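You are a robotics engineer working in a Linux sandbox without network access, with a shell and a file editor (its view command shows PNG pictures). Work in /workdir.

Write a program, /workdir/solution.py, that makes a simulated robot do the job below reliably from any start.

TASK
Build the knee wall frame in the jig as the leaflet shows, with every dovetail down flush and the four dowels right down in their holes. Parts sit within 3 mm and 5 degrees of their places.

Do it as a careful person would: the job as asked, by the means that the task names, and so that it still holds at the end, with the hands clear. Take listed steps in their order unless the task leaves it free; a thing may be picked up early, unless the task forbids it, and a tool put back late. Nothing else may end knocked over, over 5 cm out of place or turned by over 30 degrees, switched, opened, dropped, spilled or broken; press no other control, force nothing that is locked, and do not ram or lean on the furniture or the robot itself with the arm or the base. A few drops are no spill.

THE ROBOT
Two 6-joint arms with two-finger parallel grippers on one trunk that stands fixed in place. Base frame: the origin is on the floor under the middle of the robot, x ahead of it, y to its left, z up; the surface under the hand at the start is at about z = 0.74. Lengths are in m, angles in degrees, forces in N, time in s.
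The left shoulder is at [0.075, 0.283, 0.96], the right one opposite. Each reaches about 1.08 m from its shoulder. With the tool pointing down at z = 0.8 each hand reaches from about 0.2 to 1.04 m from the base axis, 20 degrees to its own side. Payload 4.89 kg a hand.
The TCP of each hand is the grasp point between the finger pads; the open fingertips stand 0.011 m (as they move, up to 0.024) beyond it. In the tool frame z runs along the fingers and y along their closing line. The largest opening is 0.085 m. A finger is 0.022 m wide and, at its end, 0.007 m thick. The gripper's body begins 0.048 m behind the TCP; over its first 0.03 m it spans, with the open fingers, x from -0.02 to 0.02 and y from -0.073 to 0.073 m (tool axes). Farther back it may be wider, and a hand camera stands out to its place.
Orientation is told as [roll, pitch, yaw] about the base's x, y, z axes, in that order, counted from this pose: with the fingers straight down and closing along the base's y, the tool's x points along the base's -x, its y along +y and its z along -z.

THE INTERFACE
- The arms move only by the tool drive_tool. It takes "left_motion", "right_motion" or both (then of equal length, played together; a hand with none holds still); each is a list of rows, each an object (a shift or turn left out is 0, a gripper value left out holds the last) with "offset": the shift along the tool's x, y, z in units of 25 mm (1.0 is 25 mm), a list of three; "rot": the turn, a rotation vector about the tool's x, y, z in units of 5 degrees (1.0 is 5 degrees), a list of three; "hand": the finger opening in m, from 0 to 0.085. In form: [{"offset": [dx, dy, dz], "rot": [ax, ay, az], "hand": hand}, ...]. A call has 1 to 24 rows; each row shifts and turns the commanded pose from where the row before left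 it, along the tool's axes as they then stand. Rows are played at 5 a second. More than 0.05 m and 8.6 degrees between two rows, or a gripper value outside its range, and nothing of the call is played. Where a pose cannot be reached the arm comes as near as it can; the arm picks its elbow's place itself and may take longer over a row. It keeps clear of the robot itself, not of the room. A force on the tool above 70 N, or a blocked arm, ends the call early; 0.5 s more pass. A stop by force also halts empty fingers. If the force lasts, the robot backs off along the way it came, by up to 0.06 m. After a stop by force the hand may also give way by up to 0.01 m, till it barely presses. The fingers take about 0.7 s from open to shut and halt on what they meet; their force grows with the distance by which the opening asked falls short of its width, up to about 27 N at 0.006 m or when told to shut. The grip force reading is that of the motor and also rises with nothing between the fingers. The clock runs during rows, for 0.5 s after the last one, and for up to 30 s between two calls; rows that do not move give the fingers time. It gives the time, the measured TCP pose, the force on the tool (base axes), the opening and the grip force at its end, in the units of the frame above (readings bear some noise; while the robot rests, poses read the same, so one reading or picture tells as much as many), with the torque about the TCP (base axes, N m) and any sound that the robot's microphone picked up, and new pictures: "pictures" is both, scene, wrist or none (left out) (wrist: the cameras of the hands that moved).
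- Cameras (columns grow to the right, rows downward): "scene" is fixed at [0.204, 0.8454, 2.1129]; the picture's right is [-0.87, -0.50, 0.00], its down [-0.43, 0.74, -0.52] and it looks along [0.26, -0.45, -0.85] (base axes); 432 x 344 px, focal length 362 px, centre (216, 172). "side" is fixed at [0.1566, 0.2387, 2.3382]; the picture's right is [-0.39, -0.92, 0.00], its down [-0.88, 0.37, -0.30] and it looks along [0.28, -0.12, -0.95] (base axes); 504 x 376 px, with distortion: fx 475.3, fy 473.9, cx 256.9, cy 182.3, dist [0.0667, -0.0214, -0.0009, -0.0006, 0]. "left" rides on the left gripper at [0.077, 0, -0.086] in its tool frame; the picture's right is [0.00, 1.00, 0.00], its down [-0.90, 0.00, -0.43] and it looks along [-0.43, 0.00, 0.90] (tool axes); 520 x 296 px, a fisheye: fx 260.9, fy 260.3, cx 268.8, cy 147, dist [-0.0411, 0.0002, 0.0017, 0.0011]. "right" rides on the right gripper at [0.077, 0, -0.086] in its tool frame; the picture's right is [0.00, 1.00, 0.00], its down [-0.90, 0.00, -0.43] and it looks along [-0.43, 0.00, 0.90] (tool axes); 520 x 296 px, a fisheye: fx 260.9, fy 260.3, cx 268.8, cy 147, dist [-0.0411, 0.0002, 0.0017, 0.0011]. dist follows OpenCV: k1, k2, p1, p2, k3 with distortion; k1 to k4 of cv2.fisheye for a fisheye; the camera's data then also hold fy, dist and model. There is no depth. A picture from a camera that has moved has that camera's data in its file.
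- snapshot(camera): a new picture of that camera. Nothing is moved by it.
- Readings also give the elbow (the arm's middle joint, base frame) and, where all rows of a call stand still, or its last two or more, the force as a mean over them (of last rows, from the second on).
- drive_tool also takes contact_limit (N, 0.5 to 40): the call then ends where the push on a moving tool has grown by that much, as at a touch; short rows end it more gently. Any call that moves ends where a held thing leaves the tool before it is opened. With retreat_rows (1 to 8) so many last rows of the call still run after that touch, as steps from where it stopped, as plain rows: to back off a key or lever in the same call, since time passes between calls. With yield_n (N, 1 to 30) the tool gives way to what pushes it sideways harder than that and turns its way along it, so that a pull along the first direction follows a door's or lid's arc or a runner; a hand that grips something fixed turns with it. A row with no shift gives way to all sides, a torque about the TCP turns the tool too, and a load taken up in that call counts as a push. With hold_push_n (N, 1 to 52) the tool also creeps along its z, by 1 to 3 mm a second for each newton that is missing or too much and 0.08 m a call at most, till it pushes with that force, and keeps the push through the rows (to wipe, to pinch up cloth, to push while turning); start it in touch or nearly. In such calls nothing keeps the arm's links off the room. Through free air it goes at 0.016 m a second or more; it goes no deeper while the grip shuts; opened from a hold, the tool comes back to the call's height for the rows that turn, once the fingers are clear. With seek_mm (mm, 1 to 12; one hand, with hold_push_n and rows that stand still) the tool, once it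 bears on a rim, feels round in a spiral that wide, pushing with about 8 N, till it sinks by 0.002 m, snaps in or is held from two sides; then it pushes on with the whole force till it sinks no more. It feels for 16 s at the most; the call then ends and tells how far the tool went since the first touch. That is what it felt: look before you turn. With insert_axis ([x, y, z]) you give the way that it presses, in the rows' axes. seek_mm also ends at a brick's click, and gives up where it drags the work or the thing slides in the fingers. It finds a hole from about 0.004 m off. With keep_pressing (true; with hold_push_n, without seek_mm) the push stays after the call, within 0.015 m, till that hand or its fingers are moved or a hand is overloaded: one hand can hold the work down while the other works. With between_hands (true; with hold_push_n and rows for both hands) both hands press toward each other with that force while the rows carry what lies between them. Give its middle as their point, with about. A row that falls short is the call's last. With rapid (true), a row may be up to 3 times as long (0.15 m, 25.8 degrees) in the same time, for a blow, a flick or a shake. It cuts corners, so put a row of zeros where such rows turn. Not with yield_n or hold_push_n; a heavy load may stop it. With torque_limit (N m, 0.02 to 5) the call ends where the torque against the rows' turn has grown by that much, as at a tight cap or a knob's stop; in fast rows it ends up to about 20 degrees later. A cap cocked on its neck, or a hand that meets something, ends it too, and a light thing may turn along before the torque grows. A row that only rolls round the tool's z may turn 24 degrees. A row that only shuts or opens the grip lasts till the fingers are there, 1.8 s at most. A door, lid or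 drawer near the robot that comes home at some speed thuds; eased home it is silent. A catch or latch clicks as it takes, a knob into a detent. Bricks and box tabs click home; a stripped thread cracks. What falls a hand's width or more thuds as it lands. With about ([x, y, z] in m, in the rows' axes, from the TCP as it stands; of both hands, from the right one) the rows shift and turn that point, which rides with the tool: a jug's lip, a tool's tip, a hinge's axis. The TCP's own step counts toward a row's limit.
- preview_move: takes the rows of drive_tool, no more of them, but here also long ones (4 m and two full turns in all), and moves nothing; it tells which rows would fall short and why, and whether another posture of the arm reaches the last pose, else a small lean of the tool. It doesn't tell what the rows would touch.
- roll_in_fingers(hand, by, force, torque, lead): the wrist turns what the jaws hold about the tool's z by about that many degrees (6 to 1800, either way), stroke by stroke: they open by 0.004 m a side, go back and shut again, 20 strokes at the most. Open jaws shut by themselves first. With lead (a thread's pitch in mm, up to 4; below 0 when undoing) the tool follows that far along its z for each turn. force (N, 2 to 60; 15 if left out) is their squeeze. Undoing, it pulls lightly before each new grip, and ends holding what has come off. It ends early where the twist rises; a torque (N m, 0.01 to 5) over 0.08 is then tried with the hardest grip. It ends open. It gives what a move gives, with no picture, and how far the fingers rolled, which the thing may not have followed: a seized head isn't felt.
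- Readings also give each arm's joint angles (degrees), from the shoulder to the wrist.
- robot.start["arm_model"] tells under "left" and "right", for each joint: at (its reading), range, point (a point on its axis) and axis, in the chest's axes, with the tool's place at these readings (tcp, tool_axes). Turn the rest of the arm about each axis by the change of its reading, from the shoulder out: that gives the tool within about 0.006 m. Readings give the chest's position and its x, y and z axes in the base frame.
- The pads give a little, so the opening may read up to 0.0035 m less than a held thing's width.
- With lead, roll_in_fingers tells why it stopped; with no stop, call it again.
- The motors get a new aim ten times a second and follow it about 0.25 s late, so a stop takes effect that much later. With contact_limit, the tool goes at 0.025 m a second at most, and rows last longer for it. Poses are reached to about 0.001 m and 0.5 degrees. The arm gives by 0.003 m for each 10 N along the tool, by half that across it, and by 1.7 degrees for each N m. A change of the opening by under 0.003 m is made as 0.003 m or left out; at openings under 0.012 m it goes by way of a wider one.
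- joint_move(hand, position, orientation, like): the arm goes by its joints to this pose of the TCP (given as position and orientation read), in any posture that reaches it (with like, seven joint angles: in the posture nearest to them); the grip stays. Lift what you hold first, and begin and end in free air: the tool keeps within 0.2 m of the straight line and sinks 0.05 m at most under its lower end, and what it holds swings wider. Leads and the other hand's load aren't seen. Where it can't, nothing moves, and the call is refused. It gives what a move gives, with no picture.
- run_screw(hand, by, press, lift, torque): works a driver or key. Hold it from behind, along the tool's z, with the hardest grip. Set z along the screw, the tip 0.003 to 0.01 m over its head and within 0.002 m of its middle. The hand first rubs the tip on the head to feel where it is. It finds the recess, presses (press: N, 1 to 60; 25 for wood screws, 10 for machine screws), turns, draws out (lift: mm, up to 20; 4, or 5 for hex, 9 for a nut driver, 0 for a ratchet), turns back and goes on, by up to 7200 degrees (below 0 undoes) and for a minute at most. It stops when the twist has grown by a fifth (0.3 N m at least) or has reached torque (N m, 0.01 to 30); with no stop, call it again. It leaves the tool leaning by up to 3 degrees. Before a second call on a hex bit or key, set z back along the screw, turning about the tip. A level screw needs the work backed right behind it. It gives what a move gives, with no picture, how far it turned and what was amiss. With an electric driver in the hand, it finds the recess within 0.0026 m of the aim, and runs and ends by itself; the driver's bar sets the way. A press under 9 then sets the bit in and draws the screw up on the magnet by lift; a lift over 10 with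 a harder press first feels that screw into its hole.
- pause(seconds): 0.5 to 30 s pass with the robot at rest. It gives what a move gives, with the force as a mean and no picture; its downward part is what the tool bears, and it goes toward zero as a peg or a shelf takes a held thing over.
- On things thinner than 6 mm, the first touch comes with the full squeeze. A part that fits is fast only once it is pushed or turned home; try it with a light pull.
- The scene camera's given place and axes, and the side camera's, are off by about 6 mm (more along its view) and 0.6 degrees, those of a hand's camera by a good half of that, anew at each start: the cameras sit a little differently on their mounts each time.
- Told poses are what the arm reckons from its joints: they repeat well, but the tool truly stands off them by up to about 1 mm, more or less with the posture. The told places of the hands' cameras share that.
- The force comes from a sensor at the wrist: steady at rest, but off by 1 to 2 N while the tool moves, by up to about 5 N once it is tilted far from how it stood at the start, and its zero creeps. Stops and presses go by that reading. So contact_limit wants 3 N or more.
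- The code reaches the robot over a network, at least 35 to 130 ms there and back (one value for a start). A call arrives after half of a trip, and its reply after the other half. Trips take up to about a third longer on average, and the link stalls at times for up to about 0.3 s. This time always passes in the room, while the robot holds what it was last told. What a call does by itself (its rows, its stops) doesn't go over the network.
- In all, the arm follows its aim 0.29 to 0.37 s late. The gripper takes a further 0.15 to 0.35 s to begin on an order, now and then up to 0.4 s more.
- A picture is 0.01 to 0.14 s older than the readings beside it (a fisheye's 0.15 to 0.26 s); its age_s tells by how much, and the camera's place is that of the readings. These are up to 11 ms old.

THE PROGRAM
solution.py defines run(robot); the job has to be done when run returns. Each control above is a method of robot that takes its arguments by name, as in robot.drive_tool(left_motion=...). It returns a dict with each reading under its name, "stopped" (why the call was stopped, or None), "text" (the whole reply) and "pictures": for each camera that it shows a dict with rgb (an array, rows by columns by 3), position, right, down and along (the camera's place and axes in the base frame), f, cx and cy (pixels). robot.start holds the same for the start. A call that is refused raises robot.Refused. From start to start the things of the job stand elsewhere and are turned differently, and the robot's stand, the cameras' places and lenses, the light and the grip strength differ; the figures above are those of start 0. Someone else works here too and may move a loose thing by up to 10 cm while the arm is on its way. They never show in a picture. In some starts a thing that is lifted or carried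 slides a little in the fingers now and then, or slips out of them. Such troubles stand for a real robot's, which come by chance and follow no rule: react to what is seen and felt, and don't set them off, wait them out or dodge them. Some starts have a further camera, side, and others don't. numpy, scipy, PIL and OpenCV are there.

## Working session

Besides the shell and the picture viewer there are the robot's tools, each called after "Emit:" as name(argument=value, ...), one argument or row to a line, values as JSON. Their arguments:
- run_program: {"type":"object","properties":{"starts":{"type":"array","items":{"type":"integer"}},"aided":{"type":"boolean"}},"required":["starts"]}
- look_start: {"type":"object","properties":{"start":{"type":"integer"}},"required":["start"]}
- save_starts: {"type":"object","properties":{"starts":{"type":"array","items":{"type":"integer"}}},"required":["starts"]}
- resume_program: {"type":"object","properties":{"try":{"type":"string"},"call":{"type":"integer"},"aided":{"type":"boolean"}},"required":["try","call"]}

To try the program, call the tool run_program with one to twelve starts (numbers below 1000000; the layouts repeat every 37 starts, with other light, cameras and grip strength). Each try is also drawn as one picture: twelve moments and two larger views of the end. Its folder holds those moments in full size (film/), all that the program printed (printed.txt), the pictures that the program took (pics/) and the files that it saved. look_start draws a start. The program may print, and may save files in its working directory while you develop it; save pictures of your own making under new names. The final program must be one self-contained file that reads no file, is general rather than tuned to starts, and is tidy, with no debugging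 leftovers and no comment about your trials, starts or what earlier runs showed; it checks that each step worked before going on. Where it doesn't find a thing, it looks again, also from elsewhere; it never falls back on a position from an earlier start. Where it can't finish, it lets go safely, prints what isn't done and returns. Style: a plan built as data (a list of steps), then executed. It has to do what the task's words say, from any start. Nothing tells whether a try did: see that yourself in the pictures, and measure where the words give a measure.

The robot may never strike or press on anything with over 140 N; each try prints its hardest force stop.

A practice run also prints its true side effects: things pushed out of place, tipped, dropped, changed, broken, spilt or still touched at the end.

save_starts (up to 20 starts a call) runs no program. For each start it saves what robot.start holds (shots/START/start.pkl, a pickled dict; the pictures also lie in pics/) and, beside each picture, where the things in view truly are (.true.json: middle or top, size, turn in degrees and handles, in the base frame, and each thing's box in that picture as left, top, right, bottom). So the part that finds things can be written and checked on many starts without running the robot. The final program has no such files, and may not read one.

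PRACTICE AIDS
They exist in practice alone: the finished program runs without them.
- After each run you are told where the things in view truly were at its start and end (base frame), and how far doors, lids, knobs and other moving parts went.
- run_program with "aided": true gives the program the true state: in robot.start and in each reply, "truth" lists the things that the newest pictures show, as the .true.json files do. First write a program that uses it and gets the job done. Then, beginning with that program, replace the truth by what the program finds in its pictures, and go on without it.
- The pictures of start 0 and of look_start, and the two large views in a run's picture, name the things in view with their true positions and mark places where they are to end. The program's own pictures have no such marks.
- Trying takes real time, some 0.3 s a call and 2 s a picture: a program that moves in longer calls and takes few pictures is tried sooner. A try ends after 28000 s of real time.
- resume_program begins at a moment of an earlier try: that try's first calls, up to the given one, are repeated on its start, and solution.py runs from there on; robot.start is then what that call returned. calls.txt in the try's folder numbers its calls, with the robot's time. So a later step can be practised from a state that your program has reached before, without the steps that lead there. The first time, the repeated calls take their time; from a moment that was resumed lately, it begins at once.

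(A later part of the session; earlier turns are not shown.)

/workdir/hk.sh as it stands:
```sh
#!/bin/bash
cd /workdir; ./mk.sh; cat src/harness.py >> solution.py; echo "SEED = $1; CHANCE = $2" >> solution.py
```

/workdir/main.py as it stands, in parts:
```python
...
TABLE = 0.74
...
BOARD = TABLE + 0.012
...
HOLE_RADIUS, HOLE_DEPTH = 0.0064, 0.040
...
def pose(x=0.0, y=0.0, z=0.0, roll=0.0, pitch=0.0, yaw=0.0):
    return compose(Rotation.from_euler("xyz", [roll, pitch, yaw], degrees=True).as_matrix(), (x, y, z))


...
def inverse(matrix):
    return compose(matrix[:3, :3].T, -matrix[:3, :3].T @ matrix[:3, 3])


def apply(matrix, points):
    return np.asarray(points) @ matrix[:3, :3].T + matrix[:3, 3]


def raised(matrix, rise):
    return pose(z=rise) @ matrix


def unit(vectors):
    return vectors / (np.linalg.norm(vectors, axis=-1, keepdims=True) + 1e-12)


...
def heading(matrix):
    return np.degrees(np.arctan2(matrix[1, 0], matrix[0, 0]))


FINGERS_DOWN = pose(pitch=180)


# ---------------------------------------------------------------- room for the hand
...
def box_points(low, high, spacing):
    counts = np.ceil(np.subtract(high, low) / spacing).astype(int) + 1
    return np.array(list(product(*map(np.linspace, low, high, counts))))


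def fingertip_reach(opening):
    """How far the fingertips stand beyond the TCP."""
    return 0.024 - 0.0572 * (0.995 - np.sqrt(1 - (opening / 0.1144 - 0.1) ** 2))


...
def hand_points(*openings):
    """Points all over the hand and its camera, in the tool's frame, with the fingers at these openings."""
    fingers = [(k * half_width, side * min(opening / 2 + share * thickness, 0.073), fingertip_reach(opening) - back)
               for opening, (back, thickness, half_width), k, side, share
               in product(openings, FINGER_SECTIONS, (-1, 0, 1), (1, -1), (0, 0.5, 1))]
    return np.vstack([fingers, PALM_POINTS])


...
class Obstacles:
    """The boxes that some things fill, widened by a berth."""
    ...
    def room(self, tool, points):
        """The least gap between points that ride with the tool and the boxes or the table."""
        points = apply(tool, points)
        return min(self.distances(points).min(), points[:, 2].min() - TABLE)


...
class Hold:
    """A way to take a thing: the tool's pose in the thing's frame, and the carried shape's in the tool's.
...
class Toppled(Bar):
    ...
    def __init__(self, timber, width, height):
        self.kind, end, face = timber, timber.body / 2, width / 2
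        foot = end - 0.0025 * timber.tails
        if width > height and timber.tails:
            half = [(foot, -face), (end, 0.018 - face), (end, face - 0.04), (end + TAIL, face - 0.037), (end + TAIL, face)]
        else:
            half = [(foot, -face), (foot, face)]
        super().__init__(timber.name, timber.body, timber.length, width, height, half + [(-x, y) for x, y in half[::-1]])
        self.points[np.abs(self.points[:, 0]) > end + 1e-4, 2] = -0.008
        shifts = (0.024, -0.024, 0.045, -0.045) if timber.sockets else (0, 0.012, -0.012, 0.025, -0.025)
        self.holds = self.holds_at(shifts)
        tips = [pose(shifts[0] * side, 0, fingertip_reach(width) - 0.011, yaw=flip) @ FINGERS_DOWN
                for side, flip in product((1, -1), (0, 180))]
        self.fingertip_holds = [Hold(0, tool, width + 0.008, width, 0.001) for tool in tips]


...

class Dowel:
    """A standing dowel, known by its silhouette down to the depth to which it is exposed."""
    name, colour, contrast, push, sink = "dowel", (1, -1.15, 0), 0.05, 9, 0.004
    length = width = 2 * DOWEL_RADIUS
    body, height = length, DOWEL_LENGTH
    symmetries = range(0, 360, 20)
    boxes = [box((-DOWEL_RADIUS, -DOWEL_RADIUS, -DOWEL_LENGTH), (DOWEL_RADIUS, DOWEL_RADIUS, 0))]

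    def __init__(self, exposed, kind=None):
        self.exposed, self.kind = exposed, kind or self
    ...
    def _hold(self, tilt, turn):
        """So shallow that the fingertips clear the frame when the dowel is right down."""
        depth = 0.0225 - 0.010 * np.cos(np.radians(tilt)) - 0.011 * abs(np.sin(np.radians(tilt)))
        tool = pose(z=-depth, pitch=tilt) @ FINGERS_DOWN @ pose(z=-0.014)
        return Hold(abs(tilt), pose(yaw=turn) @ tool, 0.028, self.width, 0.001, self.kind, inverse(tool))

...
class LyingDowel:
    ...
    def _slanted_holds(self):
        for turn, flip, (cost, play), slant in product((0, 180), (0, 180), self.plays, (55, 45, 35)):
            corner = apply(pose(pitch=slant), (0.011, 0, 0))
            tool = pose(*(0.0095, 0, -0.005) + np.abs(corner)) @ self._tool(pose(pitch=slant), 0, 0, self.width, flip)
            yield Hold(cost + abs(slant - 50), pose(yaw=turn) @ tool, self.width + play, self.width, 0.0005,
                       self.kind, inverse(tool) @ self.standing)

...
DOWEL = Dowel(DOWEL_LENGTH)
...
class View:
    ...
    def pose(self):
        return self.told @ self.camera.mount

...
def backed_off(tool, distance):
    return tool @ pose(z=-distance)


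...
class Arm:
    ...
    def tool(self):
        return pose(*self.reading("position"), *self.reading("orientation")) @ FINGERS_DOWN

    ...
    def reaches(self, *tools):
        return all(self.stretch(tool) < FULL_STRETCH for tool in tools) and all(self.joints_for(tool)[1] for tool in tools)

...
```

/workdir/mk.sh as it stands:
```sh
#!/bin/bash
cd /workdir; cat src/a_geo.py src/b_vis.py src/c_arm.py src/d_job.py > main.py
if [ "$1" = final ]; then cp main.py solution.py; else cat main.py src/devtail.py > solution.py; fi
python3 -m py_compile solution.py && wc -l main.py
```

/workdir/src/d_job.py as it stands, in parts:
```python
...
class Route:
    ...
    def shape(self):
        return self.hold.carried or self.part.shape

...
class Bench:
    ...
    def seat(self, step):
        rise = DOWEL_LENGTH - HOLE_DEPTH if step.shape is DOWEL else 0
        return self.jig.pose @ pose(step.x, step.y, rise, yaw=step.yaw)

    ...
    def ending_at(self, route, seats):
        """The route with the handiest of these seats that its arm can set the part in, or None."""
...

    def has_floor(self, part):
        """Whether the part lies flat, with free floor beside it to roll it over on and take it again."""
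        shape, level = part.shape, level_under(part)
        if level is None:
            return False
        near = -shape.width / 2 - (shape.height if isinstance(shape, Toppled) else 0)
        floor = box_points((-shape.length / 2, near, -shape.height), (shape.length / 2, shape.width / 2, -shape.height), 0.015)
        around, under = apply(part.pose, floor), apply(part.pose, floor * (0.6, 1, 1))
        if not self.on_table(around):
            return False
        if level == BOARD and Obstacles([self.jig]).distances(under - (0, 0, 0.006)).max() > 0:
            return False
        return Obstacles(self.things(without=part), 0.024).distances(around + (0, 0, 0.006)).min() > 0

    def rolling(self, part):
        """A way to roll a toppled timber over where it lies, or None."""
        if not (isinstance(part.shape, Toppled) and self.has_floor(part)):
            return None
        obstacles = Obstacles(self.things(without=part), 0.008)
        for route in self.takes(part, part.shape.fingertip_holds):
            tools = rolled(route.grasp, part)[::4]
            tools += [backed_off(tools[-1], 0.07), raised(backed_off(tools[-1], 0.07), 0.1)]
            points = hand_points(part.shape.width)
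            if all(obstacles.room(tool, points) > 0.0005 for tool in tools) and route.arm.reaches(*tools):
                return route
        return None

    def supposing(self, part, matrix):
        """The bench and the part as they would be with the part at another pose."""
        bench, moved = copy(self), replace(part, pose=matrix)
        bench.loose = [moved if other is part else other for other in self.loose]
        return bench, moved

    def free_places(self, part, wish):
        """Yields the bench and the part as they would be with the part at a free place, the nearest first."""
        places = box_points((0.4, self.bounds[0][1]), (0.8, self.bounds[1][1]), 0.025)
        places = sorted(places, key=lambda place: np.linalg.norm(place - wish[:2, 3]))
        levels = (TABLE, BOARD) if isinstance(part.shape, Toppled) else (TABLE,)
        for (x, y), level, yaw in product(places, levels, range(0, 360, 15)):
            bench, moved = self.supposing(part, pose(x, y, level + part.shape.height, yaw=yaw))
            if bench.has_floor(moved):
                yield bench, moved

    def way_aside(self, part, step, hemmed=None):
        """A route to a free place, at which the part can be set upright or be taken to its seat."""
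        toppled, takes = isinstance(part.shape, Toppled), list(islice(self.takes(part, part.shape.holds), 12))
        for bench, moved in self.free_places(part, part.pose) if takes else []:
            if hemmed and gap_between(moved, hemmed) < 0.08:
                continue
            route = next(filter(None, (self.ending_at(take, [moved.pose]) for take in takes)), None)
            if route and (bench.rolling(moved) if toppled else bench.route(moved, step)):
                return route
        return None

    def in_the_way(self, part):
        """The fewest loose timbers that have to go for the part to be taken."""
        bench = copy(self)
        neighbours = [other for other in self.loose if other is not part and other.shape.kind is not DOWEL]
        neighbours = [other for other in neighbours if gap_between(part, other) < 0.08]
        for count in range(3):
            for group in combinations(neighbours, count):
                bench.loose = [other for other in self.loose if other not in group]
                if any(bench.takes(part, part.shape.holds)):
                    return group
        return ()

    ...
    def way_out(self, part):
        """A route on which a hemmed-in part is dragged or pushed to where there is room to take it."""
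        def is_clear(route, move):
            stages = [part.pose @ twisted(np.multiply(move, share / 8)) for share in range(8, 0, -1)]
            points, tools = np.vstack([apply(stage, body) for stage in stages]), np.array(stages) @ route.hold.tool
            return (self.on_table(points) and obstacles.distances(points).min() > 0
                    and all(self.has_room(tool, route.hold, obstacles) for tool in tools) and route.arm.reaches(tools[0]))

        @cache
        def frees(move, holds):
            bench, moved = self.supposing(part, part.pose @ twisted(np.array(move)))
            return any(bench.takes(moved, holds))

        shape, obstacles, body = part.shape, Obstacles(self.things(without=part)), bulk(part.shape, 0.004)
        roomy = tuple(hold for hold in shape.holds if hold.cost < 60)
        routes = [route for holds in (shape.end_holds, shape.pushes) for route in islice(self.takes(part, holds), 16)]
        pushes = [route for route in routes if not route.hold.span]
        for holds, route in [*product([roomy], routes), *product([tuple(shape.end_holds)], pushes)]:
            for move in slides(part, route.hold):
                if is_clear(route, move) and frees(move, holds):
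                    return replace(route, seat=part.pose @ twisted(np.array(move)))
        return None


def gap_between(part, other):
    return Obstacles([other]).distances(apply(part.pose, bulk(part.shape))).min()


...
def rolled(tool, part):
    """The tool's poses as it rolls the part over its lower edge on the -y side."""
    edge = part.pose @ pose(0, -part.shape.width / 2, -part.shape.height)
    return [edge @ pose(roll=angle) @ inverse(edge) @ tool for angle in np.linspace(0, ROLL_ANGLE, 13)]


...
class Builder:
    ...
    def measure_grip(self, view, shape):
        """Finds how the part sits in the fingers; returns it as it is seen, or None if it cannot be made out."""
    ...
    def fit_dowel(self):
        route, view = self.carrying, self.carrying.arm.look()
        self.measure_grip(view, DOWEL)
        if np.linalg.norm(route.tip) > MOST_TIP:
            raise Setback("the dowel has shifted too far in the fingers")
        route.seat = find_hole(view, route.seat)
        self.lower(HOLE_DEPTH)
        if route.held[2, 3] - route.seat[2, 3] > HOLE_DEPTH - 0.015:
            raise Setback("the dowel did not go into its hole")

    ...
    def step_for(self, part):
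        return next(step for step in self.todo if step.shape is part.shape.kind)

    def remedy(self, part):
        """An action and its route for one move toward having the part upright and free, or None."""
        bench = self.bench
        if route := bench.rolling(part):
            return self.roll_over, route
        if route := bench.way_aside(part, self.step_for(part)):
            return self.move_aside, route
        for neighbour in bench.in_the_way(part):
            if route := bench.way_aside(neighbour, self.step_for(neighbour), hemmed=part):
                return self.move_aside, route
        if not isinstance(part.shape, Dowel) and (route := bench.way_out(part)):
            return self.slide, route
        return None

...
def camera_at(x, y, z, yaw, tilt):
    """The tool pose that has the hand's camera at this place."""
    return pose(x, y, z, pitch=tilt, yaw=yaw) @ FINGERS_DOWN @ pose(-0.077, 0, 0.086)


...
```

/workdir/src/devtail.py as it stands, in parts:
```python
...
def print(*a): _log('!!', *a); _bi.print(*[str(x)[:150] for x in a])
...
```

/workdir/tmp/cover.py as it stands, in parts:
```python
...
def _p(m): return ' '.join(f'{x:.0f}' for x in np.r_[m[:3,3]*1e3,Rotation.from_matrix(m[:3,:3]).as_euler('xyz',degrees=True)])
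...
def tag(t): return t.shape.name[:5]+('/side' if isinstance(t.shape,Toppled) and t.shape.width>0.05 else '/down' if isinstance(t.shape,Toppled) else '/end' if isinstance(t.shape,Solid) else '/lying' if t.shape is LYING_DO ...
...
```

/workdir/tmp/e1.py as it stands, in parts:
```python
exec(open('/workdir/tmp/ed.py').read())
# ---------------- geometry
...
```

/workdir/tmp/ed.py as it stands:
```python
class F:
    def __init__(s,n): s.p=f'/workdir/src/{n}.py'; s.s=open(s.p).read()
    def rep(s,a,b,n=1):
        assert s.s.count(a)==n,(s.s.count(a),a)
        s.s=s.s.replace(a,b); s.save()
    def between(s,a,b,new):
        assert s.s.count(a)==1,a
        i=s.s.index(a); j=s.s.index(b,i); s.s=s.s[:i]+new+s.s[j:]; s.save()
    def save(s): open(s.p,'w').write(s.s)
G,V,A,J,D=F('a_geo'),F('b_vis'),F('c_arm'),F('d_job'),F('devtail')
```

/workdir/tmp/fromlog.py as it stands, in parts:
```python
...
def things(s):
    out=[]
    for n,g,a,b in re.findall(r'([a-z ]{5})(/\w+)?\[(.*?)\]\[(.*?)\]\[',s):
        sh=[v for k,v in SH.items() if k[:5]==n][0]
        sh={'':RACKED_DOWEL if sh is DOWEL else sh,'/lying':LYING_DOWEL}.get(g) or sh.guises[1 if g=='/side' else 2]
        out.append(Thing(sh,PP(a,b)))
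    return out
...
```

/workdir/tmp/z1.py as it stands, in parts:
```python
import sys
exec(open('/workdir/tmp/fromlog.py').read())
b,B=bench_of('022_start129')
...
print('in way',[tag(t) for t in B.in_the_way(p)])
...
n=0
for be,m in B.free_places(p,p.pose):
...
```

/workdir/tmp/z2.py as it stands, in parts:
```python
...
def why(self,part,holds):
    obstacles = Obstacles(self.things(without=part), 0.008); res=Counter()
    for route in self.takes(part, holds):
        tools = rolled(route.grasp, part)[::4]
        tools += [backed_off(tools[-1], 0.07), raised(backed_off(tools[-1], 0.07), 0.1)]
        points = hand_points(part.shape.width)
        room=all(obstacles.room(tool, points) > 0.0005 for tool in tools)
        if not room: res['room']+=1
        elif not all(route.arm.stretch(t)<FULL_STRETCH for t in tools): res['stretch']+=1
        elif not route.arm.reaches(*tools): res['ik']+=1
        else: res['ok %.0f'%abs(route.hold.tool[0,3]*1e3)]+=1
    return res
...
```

```bash
cd /workdir; python3 - <<'E'
exec(open('/workdir/tmp/ed.py').read())
# dowel seen end-on
G.rep('''FINGERS_DOWN = pose(pitch=180)
''','''FINGERS_DOWN = pose(pitch=180)
CAMERA_PLACE = np.array([0.077, 0, -0.086])
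''')
J.rep('''@ FINGERS_DOWN @ pose(-0.077, 0, 0.086)''','''@ FINGERS_DOWN @ pose(*-CAMERA_PLACE)''')
G.rep('''class Dowel:
    """A standing dowel,''','''def is_end_on(grip):
    """Whether the hand's camera looks along a dowel that is held so, and hence cannot tell how it sits."""
    return unit(apply(inverse(grip), CAMERA_PLACE))[2] > 0.95


class Dowel:
    """A standing dowel,''')
G.rep('''        return Hold(abs(tilt), pose(yaw=turn) @ tool, 0.028, self.width, 0.001, self.kind, inverse(tool))''',
'''        grip = inverse(tool)
        return Hold(abs(tilt) + 60 * is_end_on(grip), pose(yaw=turn) @ tool, 0.028, self.width, 0.001, self.kind, grip)''')
G.rep('''            yield Hold(cost + abs(slant - 50), pose(yaw=turn) @ tool, self.width + play, self.width, 0.0005,
                       self.kind, inverse(tool) @ self.standing)''','''            grip = inverse(tool) @ self.standing
            cost += abs(slant - 50) + 60 * is_end_on(grip)
            yield Hold(cost, pose(yaw=turn) @ tool, self.width + play, self.width, 0.0005, self.kind, grip)''')
J.rep('''        self.measure_grip(view, DOWEL)
''','''        if not is_end_on(route.grip):
            self.measure_grip(view, DOWEL)
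''')
J.rep('''route.seat[2, 3] > HOLE_DEPTH - 0.015:''','''route.seat[2, 3] > 0.012:''')
# off-centre rolling
G.rep('''        tips = [pose(shifts[0] * side, 0, fingertip_reach(width) - 0.011, yaw=flip) @ FINGERS_DOWN
                for side, flip in product((1, -1), (0, 180))]
        self.fingertip_holds = [Hold(0, tool, width + 0.008, width, 0.001) for tool in tips]''',
'''        tips = [pose(x * side, 0, fingertip_reach(width) - 0.011, yaw=flip) @ FINGERS_DOWN
                for x, side, flip in product((shifts[0], 0.06, 0.14, 0.19), (1, -1), (0, 180)) if x < end - 0.015]
        self.fingertip_holds = [Hold(200 * abs(tool[0, 3]), tool, width + 0.008, width, 0.001) for tool in tips]''')
J.between('''        obstacles = Obstacles(self.things(without=part), 0.008)
''','''    def supposing(''','''        obstacles, ways = Obstacles(self.things(without=part), 0.008), {}
        for hold in part.shape.fingertip_holds:
            tools = rolled(part.pose @ hold.tool, part)[::-4]
            tools += [backed_off(tools[0], 0.07), raised(backed_off(tools[0], 0.07), 0.1)]
            if all(obstacles.room(tool, hand_points(part.shape.width)) > 0.0005 for tool in tools):
                ways[hold] = tools
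        return next((route for route in self.takes(part, ways) if route.arm.reaches(*ways[route.hold])), None)

''')
# places near the present one
J.between('''        places = box_points((0.4, self.bounds[0][1])''','''    def in_the_way(''','''        places = box_points((0.4, self.bounds[0][1]), (0.8, self.bounds[1][1]), 0.025)
        places = sorted(places, key=lambda place: np.linalg.norm(place - wish[:2, 3]))
        levels = (TABLE, BOARD) if isinstance(part.shape, Toppled) else (TABLE,)
        yaws = [heading(wish), *range(0, 360, 15)]
        for berth, (x, y), level, yaw in product((0.024, 0.011), places, levels, yaws):
            bench, moved = self.supposing(part, pose(x, y, level + part.shape.height, yaw=yaw))
            if bench.has_floor(moved, berth):
                yield bench, moved

    def way_aside(self, part, step, hemmed=None, gap=0.0):
        """A route to a free place, at which the part can be set upright or be taken to its seat."""
        toppled, takes = isinstance(part.shape, Toppled), list(islice(self.takes(part, part.shape.holds), 12))
        for bench, moved in self.free_places(part, part.pose) if takes else []:
            if (hemmed and gap_between(moved, hemmed) < gap) or (toppled and not bench.rolling(moved)):
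                continue
            route = next(filter(None, (self.ending_at(take, [moved.pose]) for take in takes)), None)
            if route and (toppled or bench.route(moved, step)):
                return route
        return None

''')
J.rep('''    def has_floor(self, part):''','''    def has_floor(self, part, berth):''')
J.rep('''Obstacles(self.things(without=part), 0.024).distances''','''Obstacles(self.things(without=part), berth).distances''')
J.rep('''and self.has_floor(part)):''','''and self.has_floor(part, 0.009)):''')
J.rep('''        for neighbour in bench.in_the_way(part):
            if route := bench.way_aside(neighbour, self.step_for(neighbour), hemmed=part):''','''        for gap, neighbour in product((0.08, 0.02), bench.in_the_way(part)):
            if route := bench.way_aside(neighbour, self.step_for(neighbour), part, gap):''')
J.rep('''        routes = [route for holds in (shape.end_holds, shape.pushes)''','''        if any(self.takes(part, roomy)):
            return None
        routes = [route for holds in (shape.end_holds, shape.pushes)''')
E
./mk.sh; grep -n 'has_floor' src/*.py tmp/cover.py; for s in 113 125 126 130; do grep -B9 -A3 '^!! Setback' runs/022_start$s/log.txt | grep -v '^#[0-9]* pic .* $' | cut -c1-220 | head -16; echo; done
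```

```text
2010 main.py
src/d_job.py:145:    def has_floor(self, part, berth):
src/d_job.py:161:        if not (isinstance(part.shape, Toppled) and self.has_floor(part, 0.009)):
src/d_job.py:185:            if bench.has_floor(moved, berth):
== hatch rail at (-0.088, +0.000) in the jig
   route hatch left cost 26 open 0.049 grip [-0.0 0.0 -12.0][180.0 0.0 -0.0] grasp [552.2 614.7 791.0][-0.0 -0.0 -1.1] seat [536.6 0.3 815.0][0.0 -0.0 90.0]
#226 r t498 n20 [348.0 -618.8 1098.2] [0.3 0.0 -0.1] F[0.3 0.4 0.3] T[-0.07 0.02 -0.02] g49.1  
#227 l t500 n8 [552.9 614.6 931.5] [0.0 -0.3 -1.2] F[0.2 0.7 0.6] T[-0.09 0.04 0.01] g48.9  
#228 pic left [('hatch', [0.552, 0.614, 0.772], -1.0, 0)]
   fit  hatch rail moved [0.35 -0.17 -0.00 0.00 -0.00 -0.17] sup [1.00 1.00] [551.8 614.8 803.0][0.0 -0.0 178.7] 
#229 l t503 n6 [551.8 614.1 836.3] [0.2 0.2 -1.2] F[-0.1 -0.2 0.3] T[0.03 0.00 0.00] g48.9  
#230 l t504 n2 [552.3 615.1 836.6] [0.0 -0.3 -1.7] F[-0.2 0.4 0.1] T[-0.07 -0.01 0.01] g48.9  
#231 l t506 n11 [551.4 615.5 824.0] [0.1 -0.2 -1.7] F[0.0 0.7 0.5] T[-0.08 -0.05 -0.01] g48.9 {'contact_limit': 8} stopped in row 5 (left hand): the force on the tool changed by as much as was asked; the commanded pose n
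!! Setback: the fingers met something on the way to the hatch rail.
== hatch rail at (-0.088, +0.000) in the jig
   SITE [551.8 614.8 803.0]
#232 l t508 n5 [551.7 615.1 929.2] [0.0 -0.2 -1.2] F[-0.5 0.2 -0.3] T[-0.02 -0.05 -0.01] g48.9  

== nogging at (+0.000, +0.161) in the jig
   route noggi left cost 24 open 0.049 grip [-0.0 0.0 -12.0][180.0 0.0 -0.0] grasp [587.6 713.3 791.0][-0.0 -0.0 -15.0] seat [624.6 260.3 815.0][-0.0 -0.0 90.1]
#193 r t418 n19 [347.7 -618.5 1100.6] [-0.1 0.1 -0.3] F[-0.4 -0.5 0.7] T[0.05 -0.04 0.01] g49.1  
#194 l t420 n9 [587.4 712.3 930.1] [-0.1 0.3 -15.1] F[-0.4 0.0 0.2] T[-0.02 -0.05 0.00] g48.9  
#195 pic left [('dovet', [0.588, 0.715, 0.771], -15.0, 0)]
   fit  nogging moved [-0.20 -0.54 -0.00 0.00 -0.00 -0.19] sup [1.00 0.96] [587.9 713.8 803.0][0.0 0.0 164.8] 
#196 l t423 n6 [588.3 713.5 835.7] [0.2 -0.1 -15.1] F[-0.2 0.0 0.3] T[-0.03 -0.02 0.01] g48.9  
#197 l t426 n10 [587.8 713.7 791.0] [-0.2 -0.4 -15.1] F[-0.2 -0.2 0.1] T[0.00 -0.02 0.01] g48.9 {'contact_limit': 8} 
#198 l t428 n2 [587.7 713.7 791.1] [-0.2 -0.4 -15.1] F[-0.3 -0.2 0.2] T[0.00 -0.02 0.02] g0.0  
!! Setback: the nogging is not in the fingers.
#199 l t429 n2 [587.7 713.7 791.1] [-0.2 -0.4 -15.1] F[0.1 -0.3 0.2] T[0.02 0.02 0.02] g0.0  
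#200 l t430 n2 [587.7 713.7 791.1] [-0.2 -0.4 -15.1] F[-0.1 -0.3 0.3] T[0.02 0.00 0.02] g49.1  
== nogging at (+0.000, +0.161) in the jig

== nogging at (+0.000, -0.161) in the jig
   route noggi right cost 70 open 0.049 grip [-2.0 0.0 -11.5][180.0 -10.0 180.0] grasp [960.0 -445.5 791.4][0.0 -10.0 35.2] seat [674.8 -161.2 815.0][-0.0 -0.0 -89.9]
#174 l t388 n17 [350.9 619.4 1102.6] [0.3 0.0 -0.1] F[-0.3 -0.2 -0.3] T[0.03 -0.03 -0.02] g49.6  
#175 r t392 n17 [940.5 -460.5 931.8] [-0.2 -10.0 35.1] F[-0.8 0.7 -0.4] T[-0.10 -0.11 0.01] g49.6  
#176 pic right [('dovet', [0.96, -0.445, 0.771], -145.0, 0)]
   fit  nogging moved [-0.21 0.39 -0.00 -0.00 0.00 -0.19] sup [1.00 0.99] [959.6 -445.3 803.0][0.0 -0.0 35.0] 
#177 r t395 n6 [953.6 -449.3 835.4] [-0.2 -10.0 35.1] F[-0.4 1.1 -0.6] T[-0.15 -0.05 0.00] g49.6  
#178 r t398 n10 [959.2 -445.8 790.9] [-0.2 -10.0 35.1] F[-0.3 0.9 -0.4] T[-0.12 -0.05 0.01] g49.6 {'contact_limit': 8} 
#179 r t400 n2 [959.3 -445.8 790.9] [0.2 -10.1 35.0] F[0.3 0.6 -0.4] T[-0.07 0.05 0.01] g0.0  
!! Setback: the nogging is not in the fingers.
#180 r t401 n2 [959.3 -445.8 790.9] [0.2 -10.1 35.0] F[0.0 0.4 -0.5] T[-0.05 0.01 0.02] g0.0  
#181 r t403 n2 [959.3 -445.8 791.0] [0.2 -10.1 35.0] F[0.1 0.7 -0.7] T[-0.08 0.03 0.01] g49.2  
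== nogging at (+0.000, -0.161) in the jig
--
#235 l t515 n6 [552.8 582.9 835.5] [-0.1 0.0 -12.6] F[-0.2 0.2 0.3] T[-0.04 -0.01 0.00] g48.8  
#236 l t518 n10 [553.4 583.4 792.0] [-0.1 0.0 -12.6] F[-0.3 -0.4 0.2] T[0.06 -0.02 -0.03] g48.8 {'contact_limit': 8} 

== hatch rail at (-0.088, +0.000) in the jig
   route hatch right cost 30 open 0.049 grip [-0.0 0.0 -12.0][180.0 0.0 -0.0] grasp [793.5 -581.5 791.0][-0.0 -0.0 -2.5] seat [587.5 0.1 815.0][-0.0 0.0 90.1]
#227 l t502 n21 [351.7 620.7 1104.4] [0.5 -0.1 -0.1] F[1.5 -0.9 -0.8] T[0.12 0.21 0.00] g49.3  
#228 r t505 n13 [794.0 -583.7 930.6] [0.2 -0.1 -2.8] F[0.6 0.3 -0.2] T[-0.03 0.07 0.00] g48.8  
#229 pic right [('hatch', [0.792, -0.582, 0.772], -2.0, 0)]
   fit  hatch rail moved [-0.42 -0.12 0.00 -0.00 0.00 0.02] sup [1.00 1.00] [793.9 -581.4 803.0][0.0 0.0 177.5] 
#230 r t508 n6 [793.7 -581.6 837.0] [-0.4 0.2 -2.8] F[0.1 0.4 0.3] T[-0.05 0.01 0.02] g48.8  
#231 r t509 n2 [793.6 -581.6 836.1] [0.3 -0.1 -2.2] F[0.9 0.2 0.1] T[-0.02 0.12 0.02] g48.8  
#232 r t511 n11 [793.8 -581.5 819.5] [0.1 -0.1 -2.2] F[0.5 0.1 0.9] T[-0.01 0.05 0.02] g48.8 {'contact_limit': 8} stopped in row 6 (right hand): the force on the tool changed by as much as was asked; the commanded pose n
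!! Setback: the fingers met something on the way to the hatch rail.
== hatch rail at (-0.088, +0.000) in the jig
   SITE [793.9 -581.4 803.0]
#233 r t513 n5 [793.9 -581.1 929.7] [0.0 -0.1 -2.2] F[0.3 -0.8 -0.3] T[0.13 0.02 -0.01] g48.8  
--
   held Dowel moved [0.1 0.2 1.2 -0.0 -0.0 0.0] sup [0.97 0.61] [864.8 161.7 921.5][-0.2 0.1 -119.9] tool [4.4 0.2 4.7][180.0 29.9 180.0]
   fit  Hole moved [-1.01 0.63 -0.00 -0.00 -0.00 0.00] sup [0.50 0.50] [865.3 162.1 815.0][0.0 0.0 -119.9] 
```

```bash
cd /workdir; grep -B14 -A8 '^!! Setback: the dowel is not seen' runs/022_start130/log.txt | cut -c1-200; cd tmp; cat >> z1.py <<'E'
t0=time.time(); a,r=b.remedy(p); print(a.__name__,tag(r.part),_p(r.seat),time.time()-t0)
r.part.pose=r.seat; a,r=b.remedy(p); print(a.__name__,tag(r.part),_p(r.seat),time.time()-t0)
E
sed -i '/^for be,m in B.free_places/,/^    if n>25/d; s/,.floor.,B.has_floor(p)//' z1.py; python3 z1.py; (python3 cover.py 0 98,99,224,486 > o0.txt &); python3 cover.py 1 38,39,264,291,293; cat o0.txt
```

```text
#349 r t767 n2 [942.9 -67.3 813.1] [0.0 29.9 -120.2] F[0.4 -1.5 -0.4] T[0.21 0.02 0.09] g12.0  
#350 r t769 n5 [942.8 -68.1 843.2] [0.0 29.9 -120.2] F[1.3 -0.5 -1.6] T[0.14 0.09 0.07] g12.0  
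#351 r t771 n5 [942.8 -67.5 922.9] [0.0 29.9 -120.2] F[-0.6 -1.3 -0.5] T[0.17 -0.11 -0.01] g12.0  
#352 r t773 n9 [861.5 156.6 923.2] [-0.3 30.1 -120.0] F[0.6 -1.2 -0.7] T[0.19 0.02 0.09] g12.0  
#353 pic right [('locat', [0.864, 0.162, 0.888], -90.0, 0)]
   held Dowel moved [0.1 0.2 1.2 -0.0 -0.0 0.0] sup [0.97 0.61] [864.8 161.7 921.5][-0.2 0.1 -119.9] tool [4.4 0.2 4.7][180.0 29.9 180.0]
   fit  Hole moved [-1.01 0.63 -0.00 -0.00 -0.00 0.00] sup [0.50 0.50] [865.3 162.1 815.0][0.0 0.0 -119.9] 
#354 r t776 n3 [860.8 155.9 890.9] [0.2 29.7 -119.8] F[0.1 -0.7 -0.2] T[0.11 -0.03 0.04] g12.0  
#355 r t780 n19 [861.9 156.9 843.0] [-0.1 30.2 -119.9] F[-0.2 -1.8 7.3] T[0.17 0.06 0.10] g12.0 {'contact_limit': 9} 
#356 r t783 n2 [861.8 156.8 843.0] [0.0 30.2 -119.9] F[0.9 -1.2 -0.7] T[0.16 0.06 0.11] g28.5  
#357 r t785 n9 [827.2 95.7 959.2] [-0.3 29.9 -120.0] F[-0.4 -0.7 -1.0] T[0.14 -0.11 0.01] g28.5  
#358 r t790 n20 [704.5 162.4 930.0] [-0.1 -0.4 -0.1] F[0.6 0.0 -0.8] T[0.01 0.09 0.00] g85.3  
#359 pic right [('dovet', [0.675, 0.162, 0.783], -90.0, 0)]
   fit  dowel moved [-0.68 -0.39 -0.00 -0.00 0.00 -0.00] sup [0.97 0.50] [864.3 162.3 838.0][0.0 0.0 -119.9] 
!! Setback: the dowel is not seen in its place.
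== dowel at (+0.189, +0.161) in the jig
#360 r t796 n23 [351.5 -621.0 1099.8] [0.0 0.1 -0.1] F[0.6 0.0 -0.4] T[0.01 0.11 0.03] g85.3  
#361 l t801 n19 [824.8 160.9 929.7] [0.2 0.2 -0.2] F[0.3 -0.3 -1.1] T[0.03 0.06 -0.02] g85.3  
#362 pic left [('locat', [0.864, 0.162, 0.807], -90.0, 0)]
   fit  dowel moved [-0.02 0.93 0.04 -0.00 0.00 -0.00] sup [0.97 0.98] [864.3 162.4 840.0][-0.0 -0.0 0.1] 
== dowel at (-0.189, +0.161) in the jig
#363 l t805 n11 [445.5 160.0 928.4] [0.0 -0.4 0.3] F[1.6 0.0 -1.1] T[-0.01 0.24 -0.01] g85.3  
#364 pic left 
(array([ 0.38546835, -0.44917285]), array([1.1189    , 0.80376902])) takes 0 gap 0.0038642454035806746
in way ['jamb ']
jamb takes 12 places 8
move_aside jamb  575 583 803 0 0 -4 32.28387212753296
move_aside wall /side 550 263 790 0 0 90 46.31560444831848
38 s3 k3 end s/side 108 229 -25 0 0 61 | move_ roll_ | 4s
39 s3 k3 end s/side -43 503 -37 0 0 -13 | move_ roll_ | 10s
264 s17 k4 jamb /side -16 -139 16 -0 9 -2 | move_ roll_ | 7s
291 s19 k1 wall /side -114 0 -14 -35 -0 -90 | move_ roll_ | 22s
293 s19 k2 end s/side 23 -347 -37 0 0 13 | move_ roll_ | 7s
98 s6 k1 wall /side -6 301 -26 43 -0 2 | move_ roll_ | 6s
99 s6 k1 wall /side -5 256 -13 42 -1 -169 | move_ roll_ | 5s
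```

```bash
cd /workdir; sleep 20; cat tmp/o0.txt; ./hk.sh 31 "{None:0.4, PLATE:0.7, DOWEL:0.45}"; tail -1 solution.py
```

```text
98 s6 k1 wall /side -6 301 -26 43 -0 2 | move_ roll_ | 6s
99 s6 k1 wall /side -5 256 -13 42 -1 -169 | move_ roll_ | 5s
2010 main.py
SEED = 31; CHANCE = {None:0.4, PLATE:0.7, DOWEL:0.45}
```

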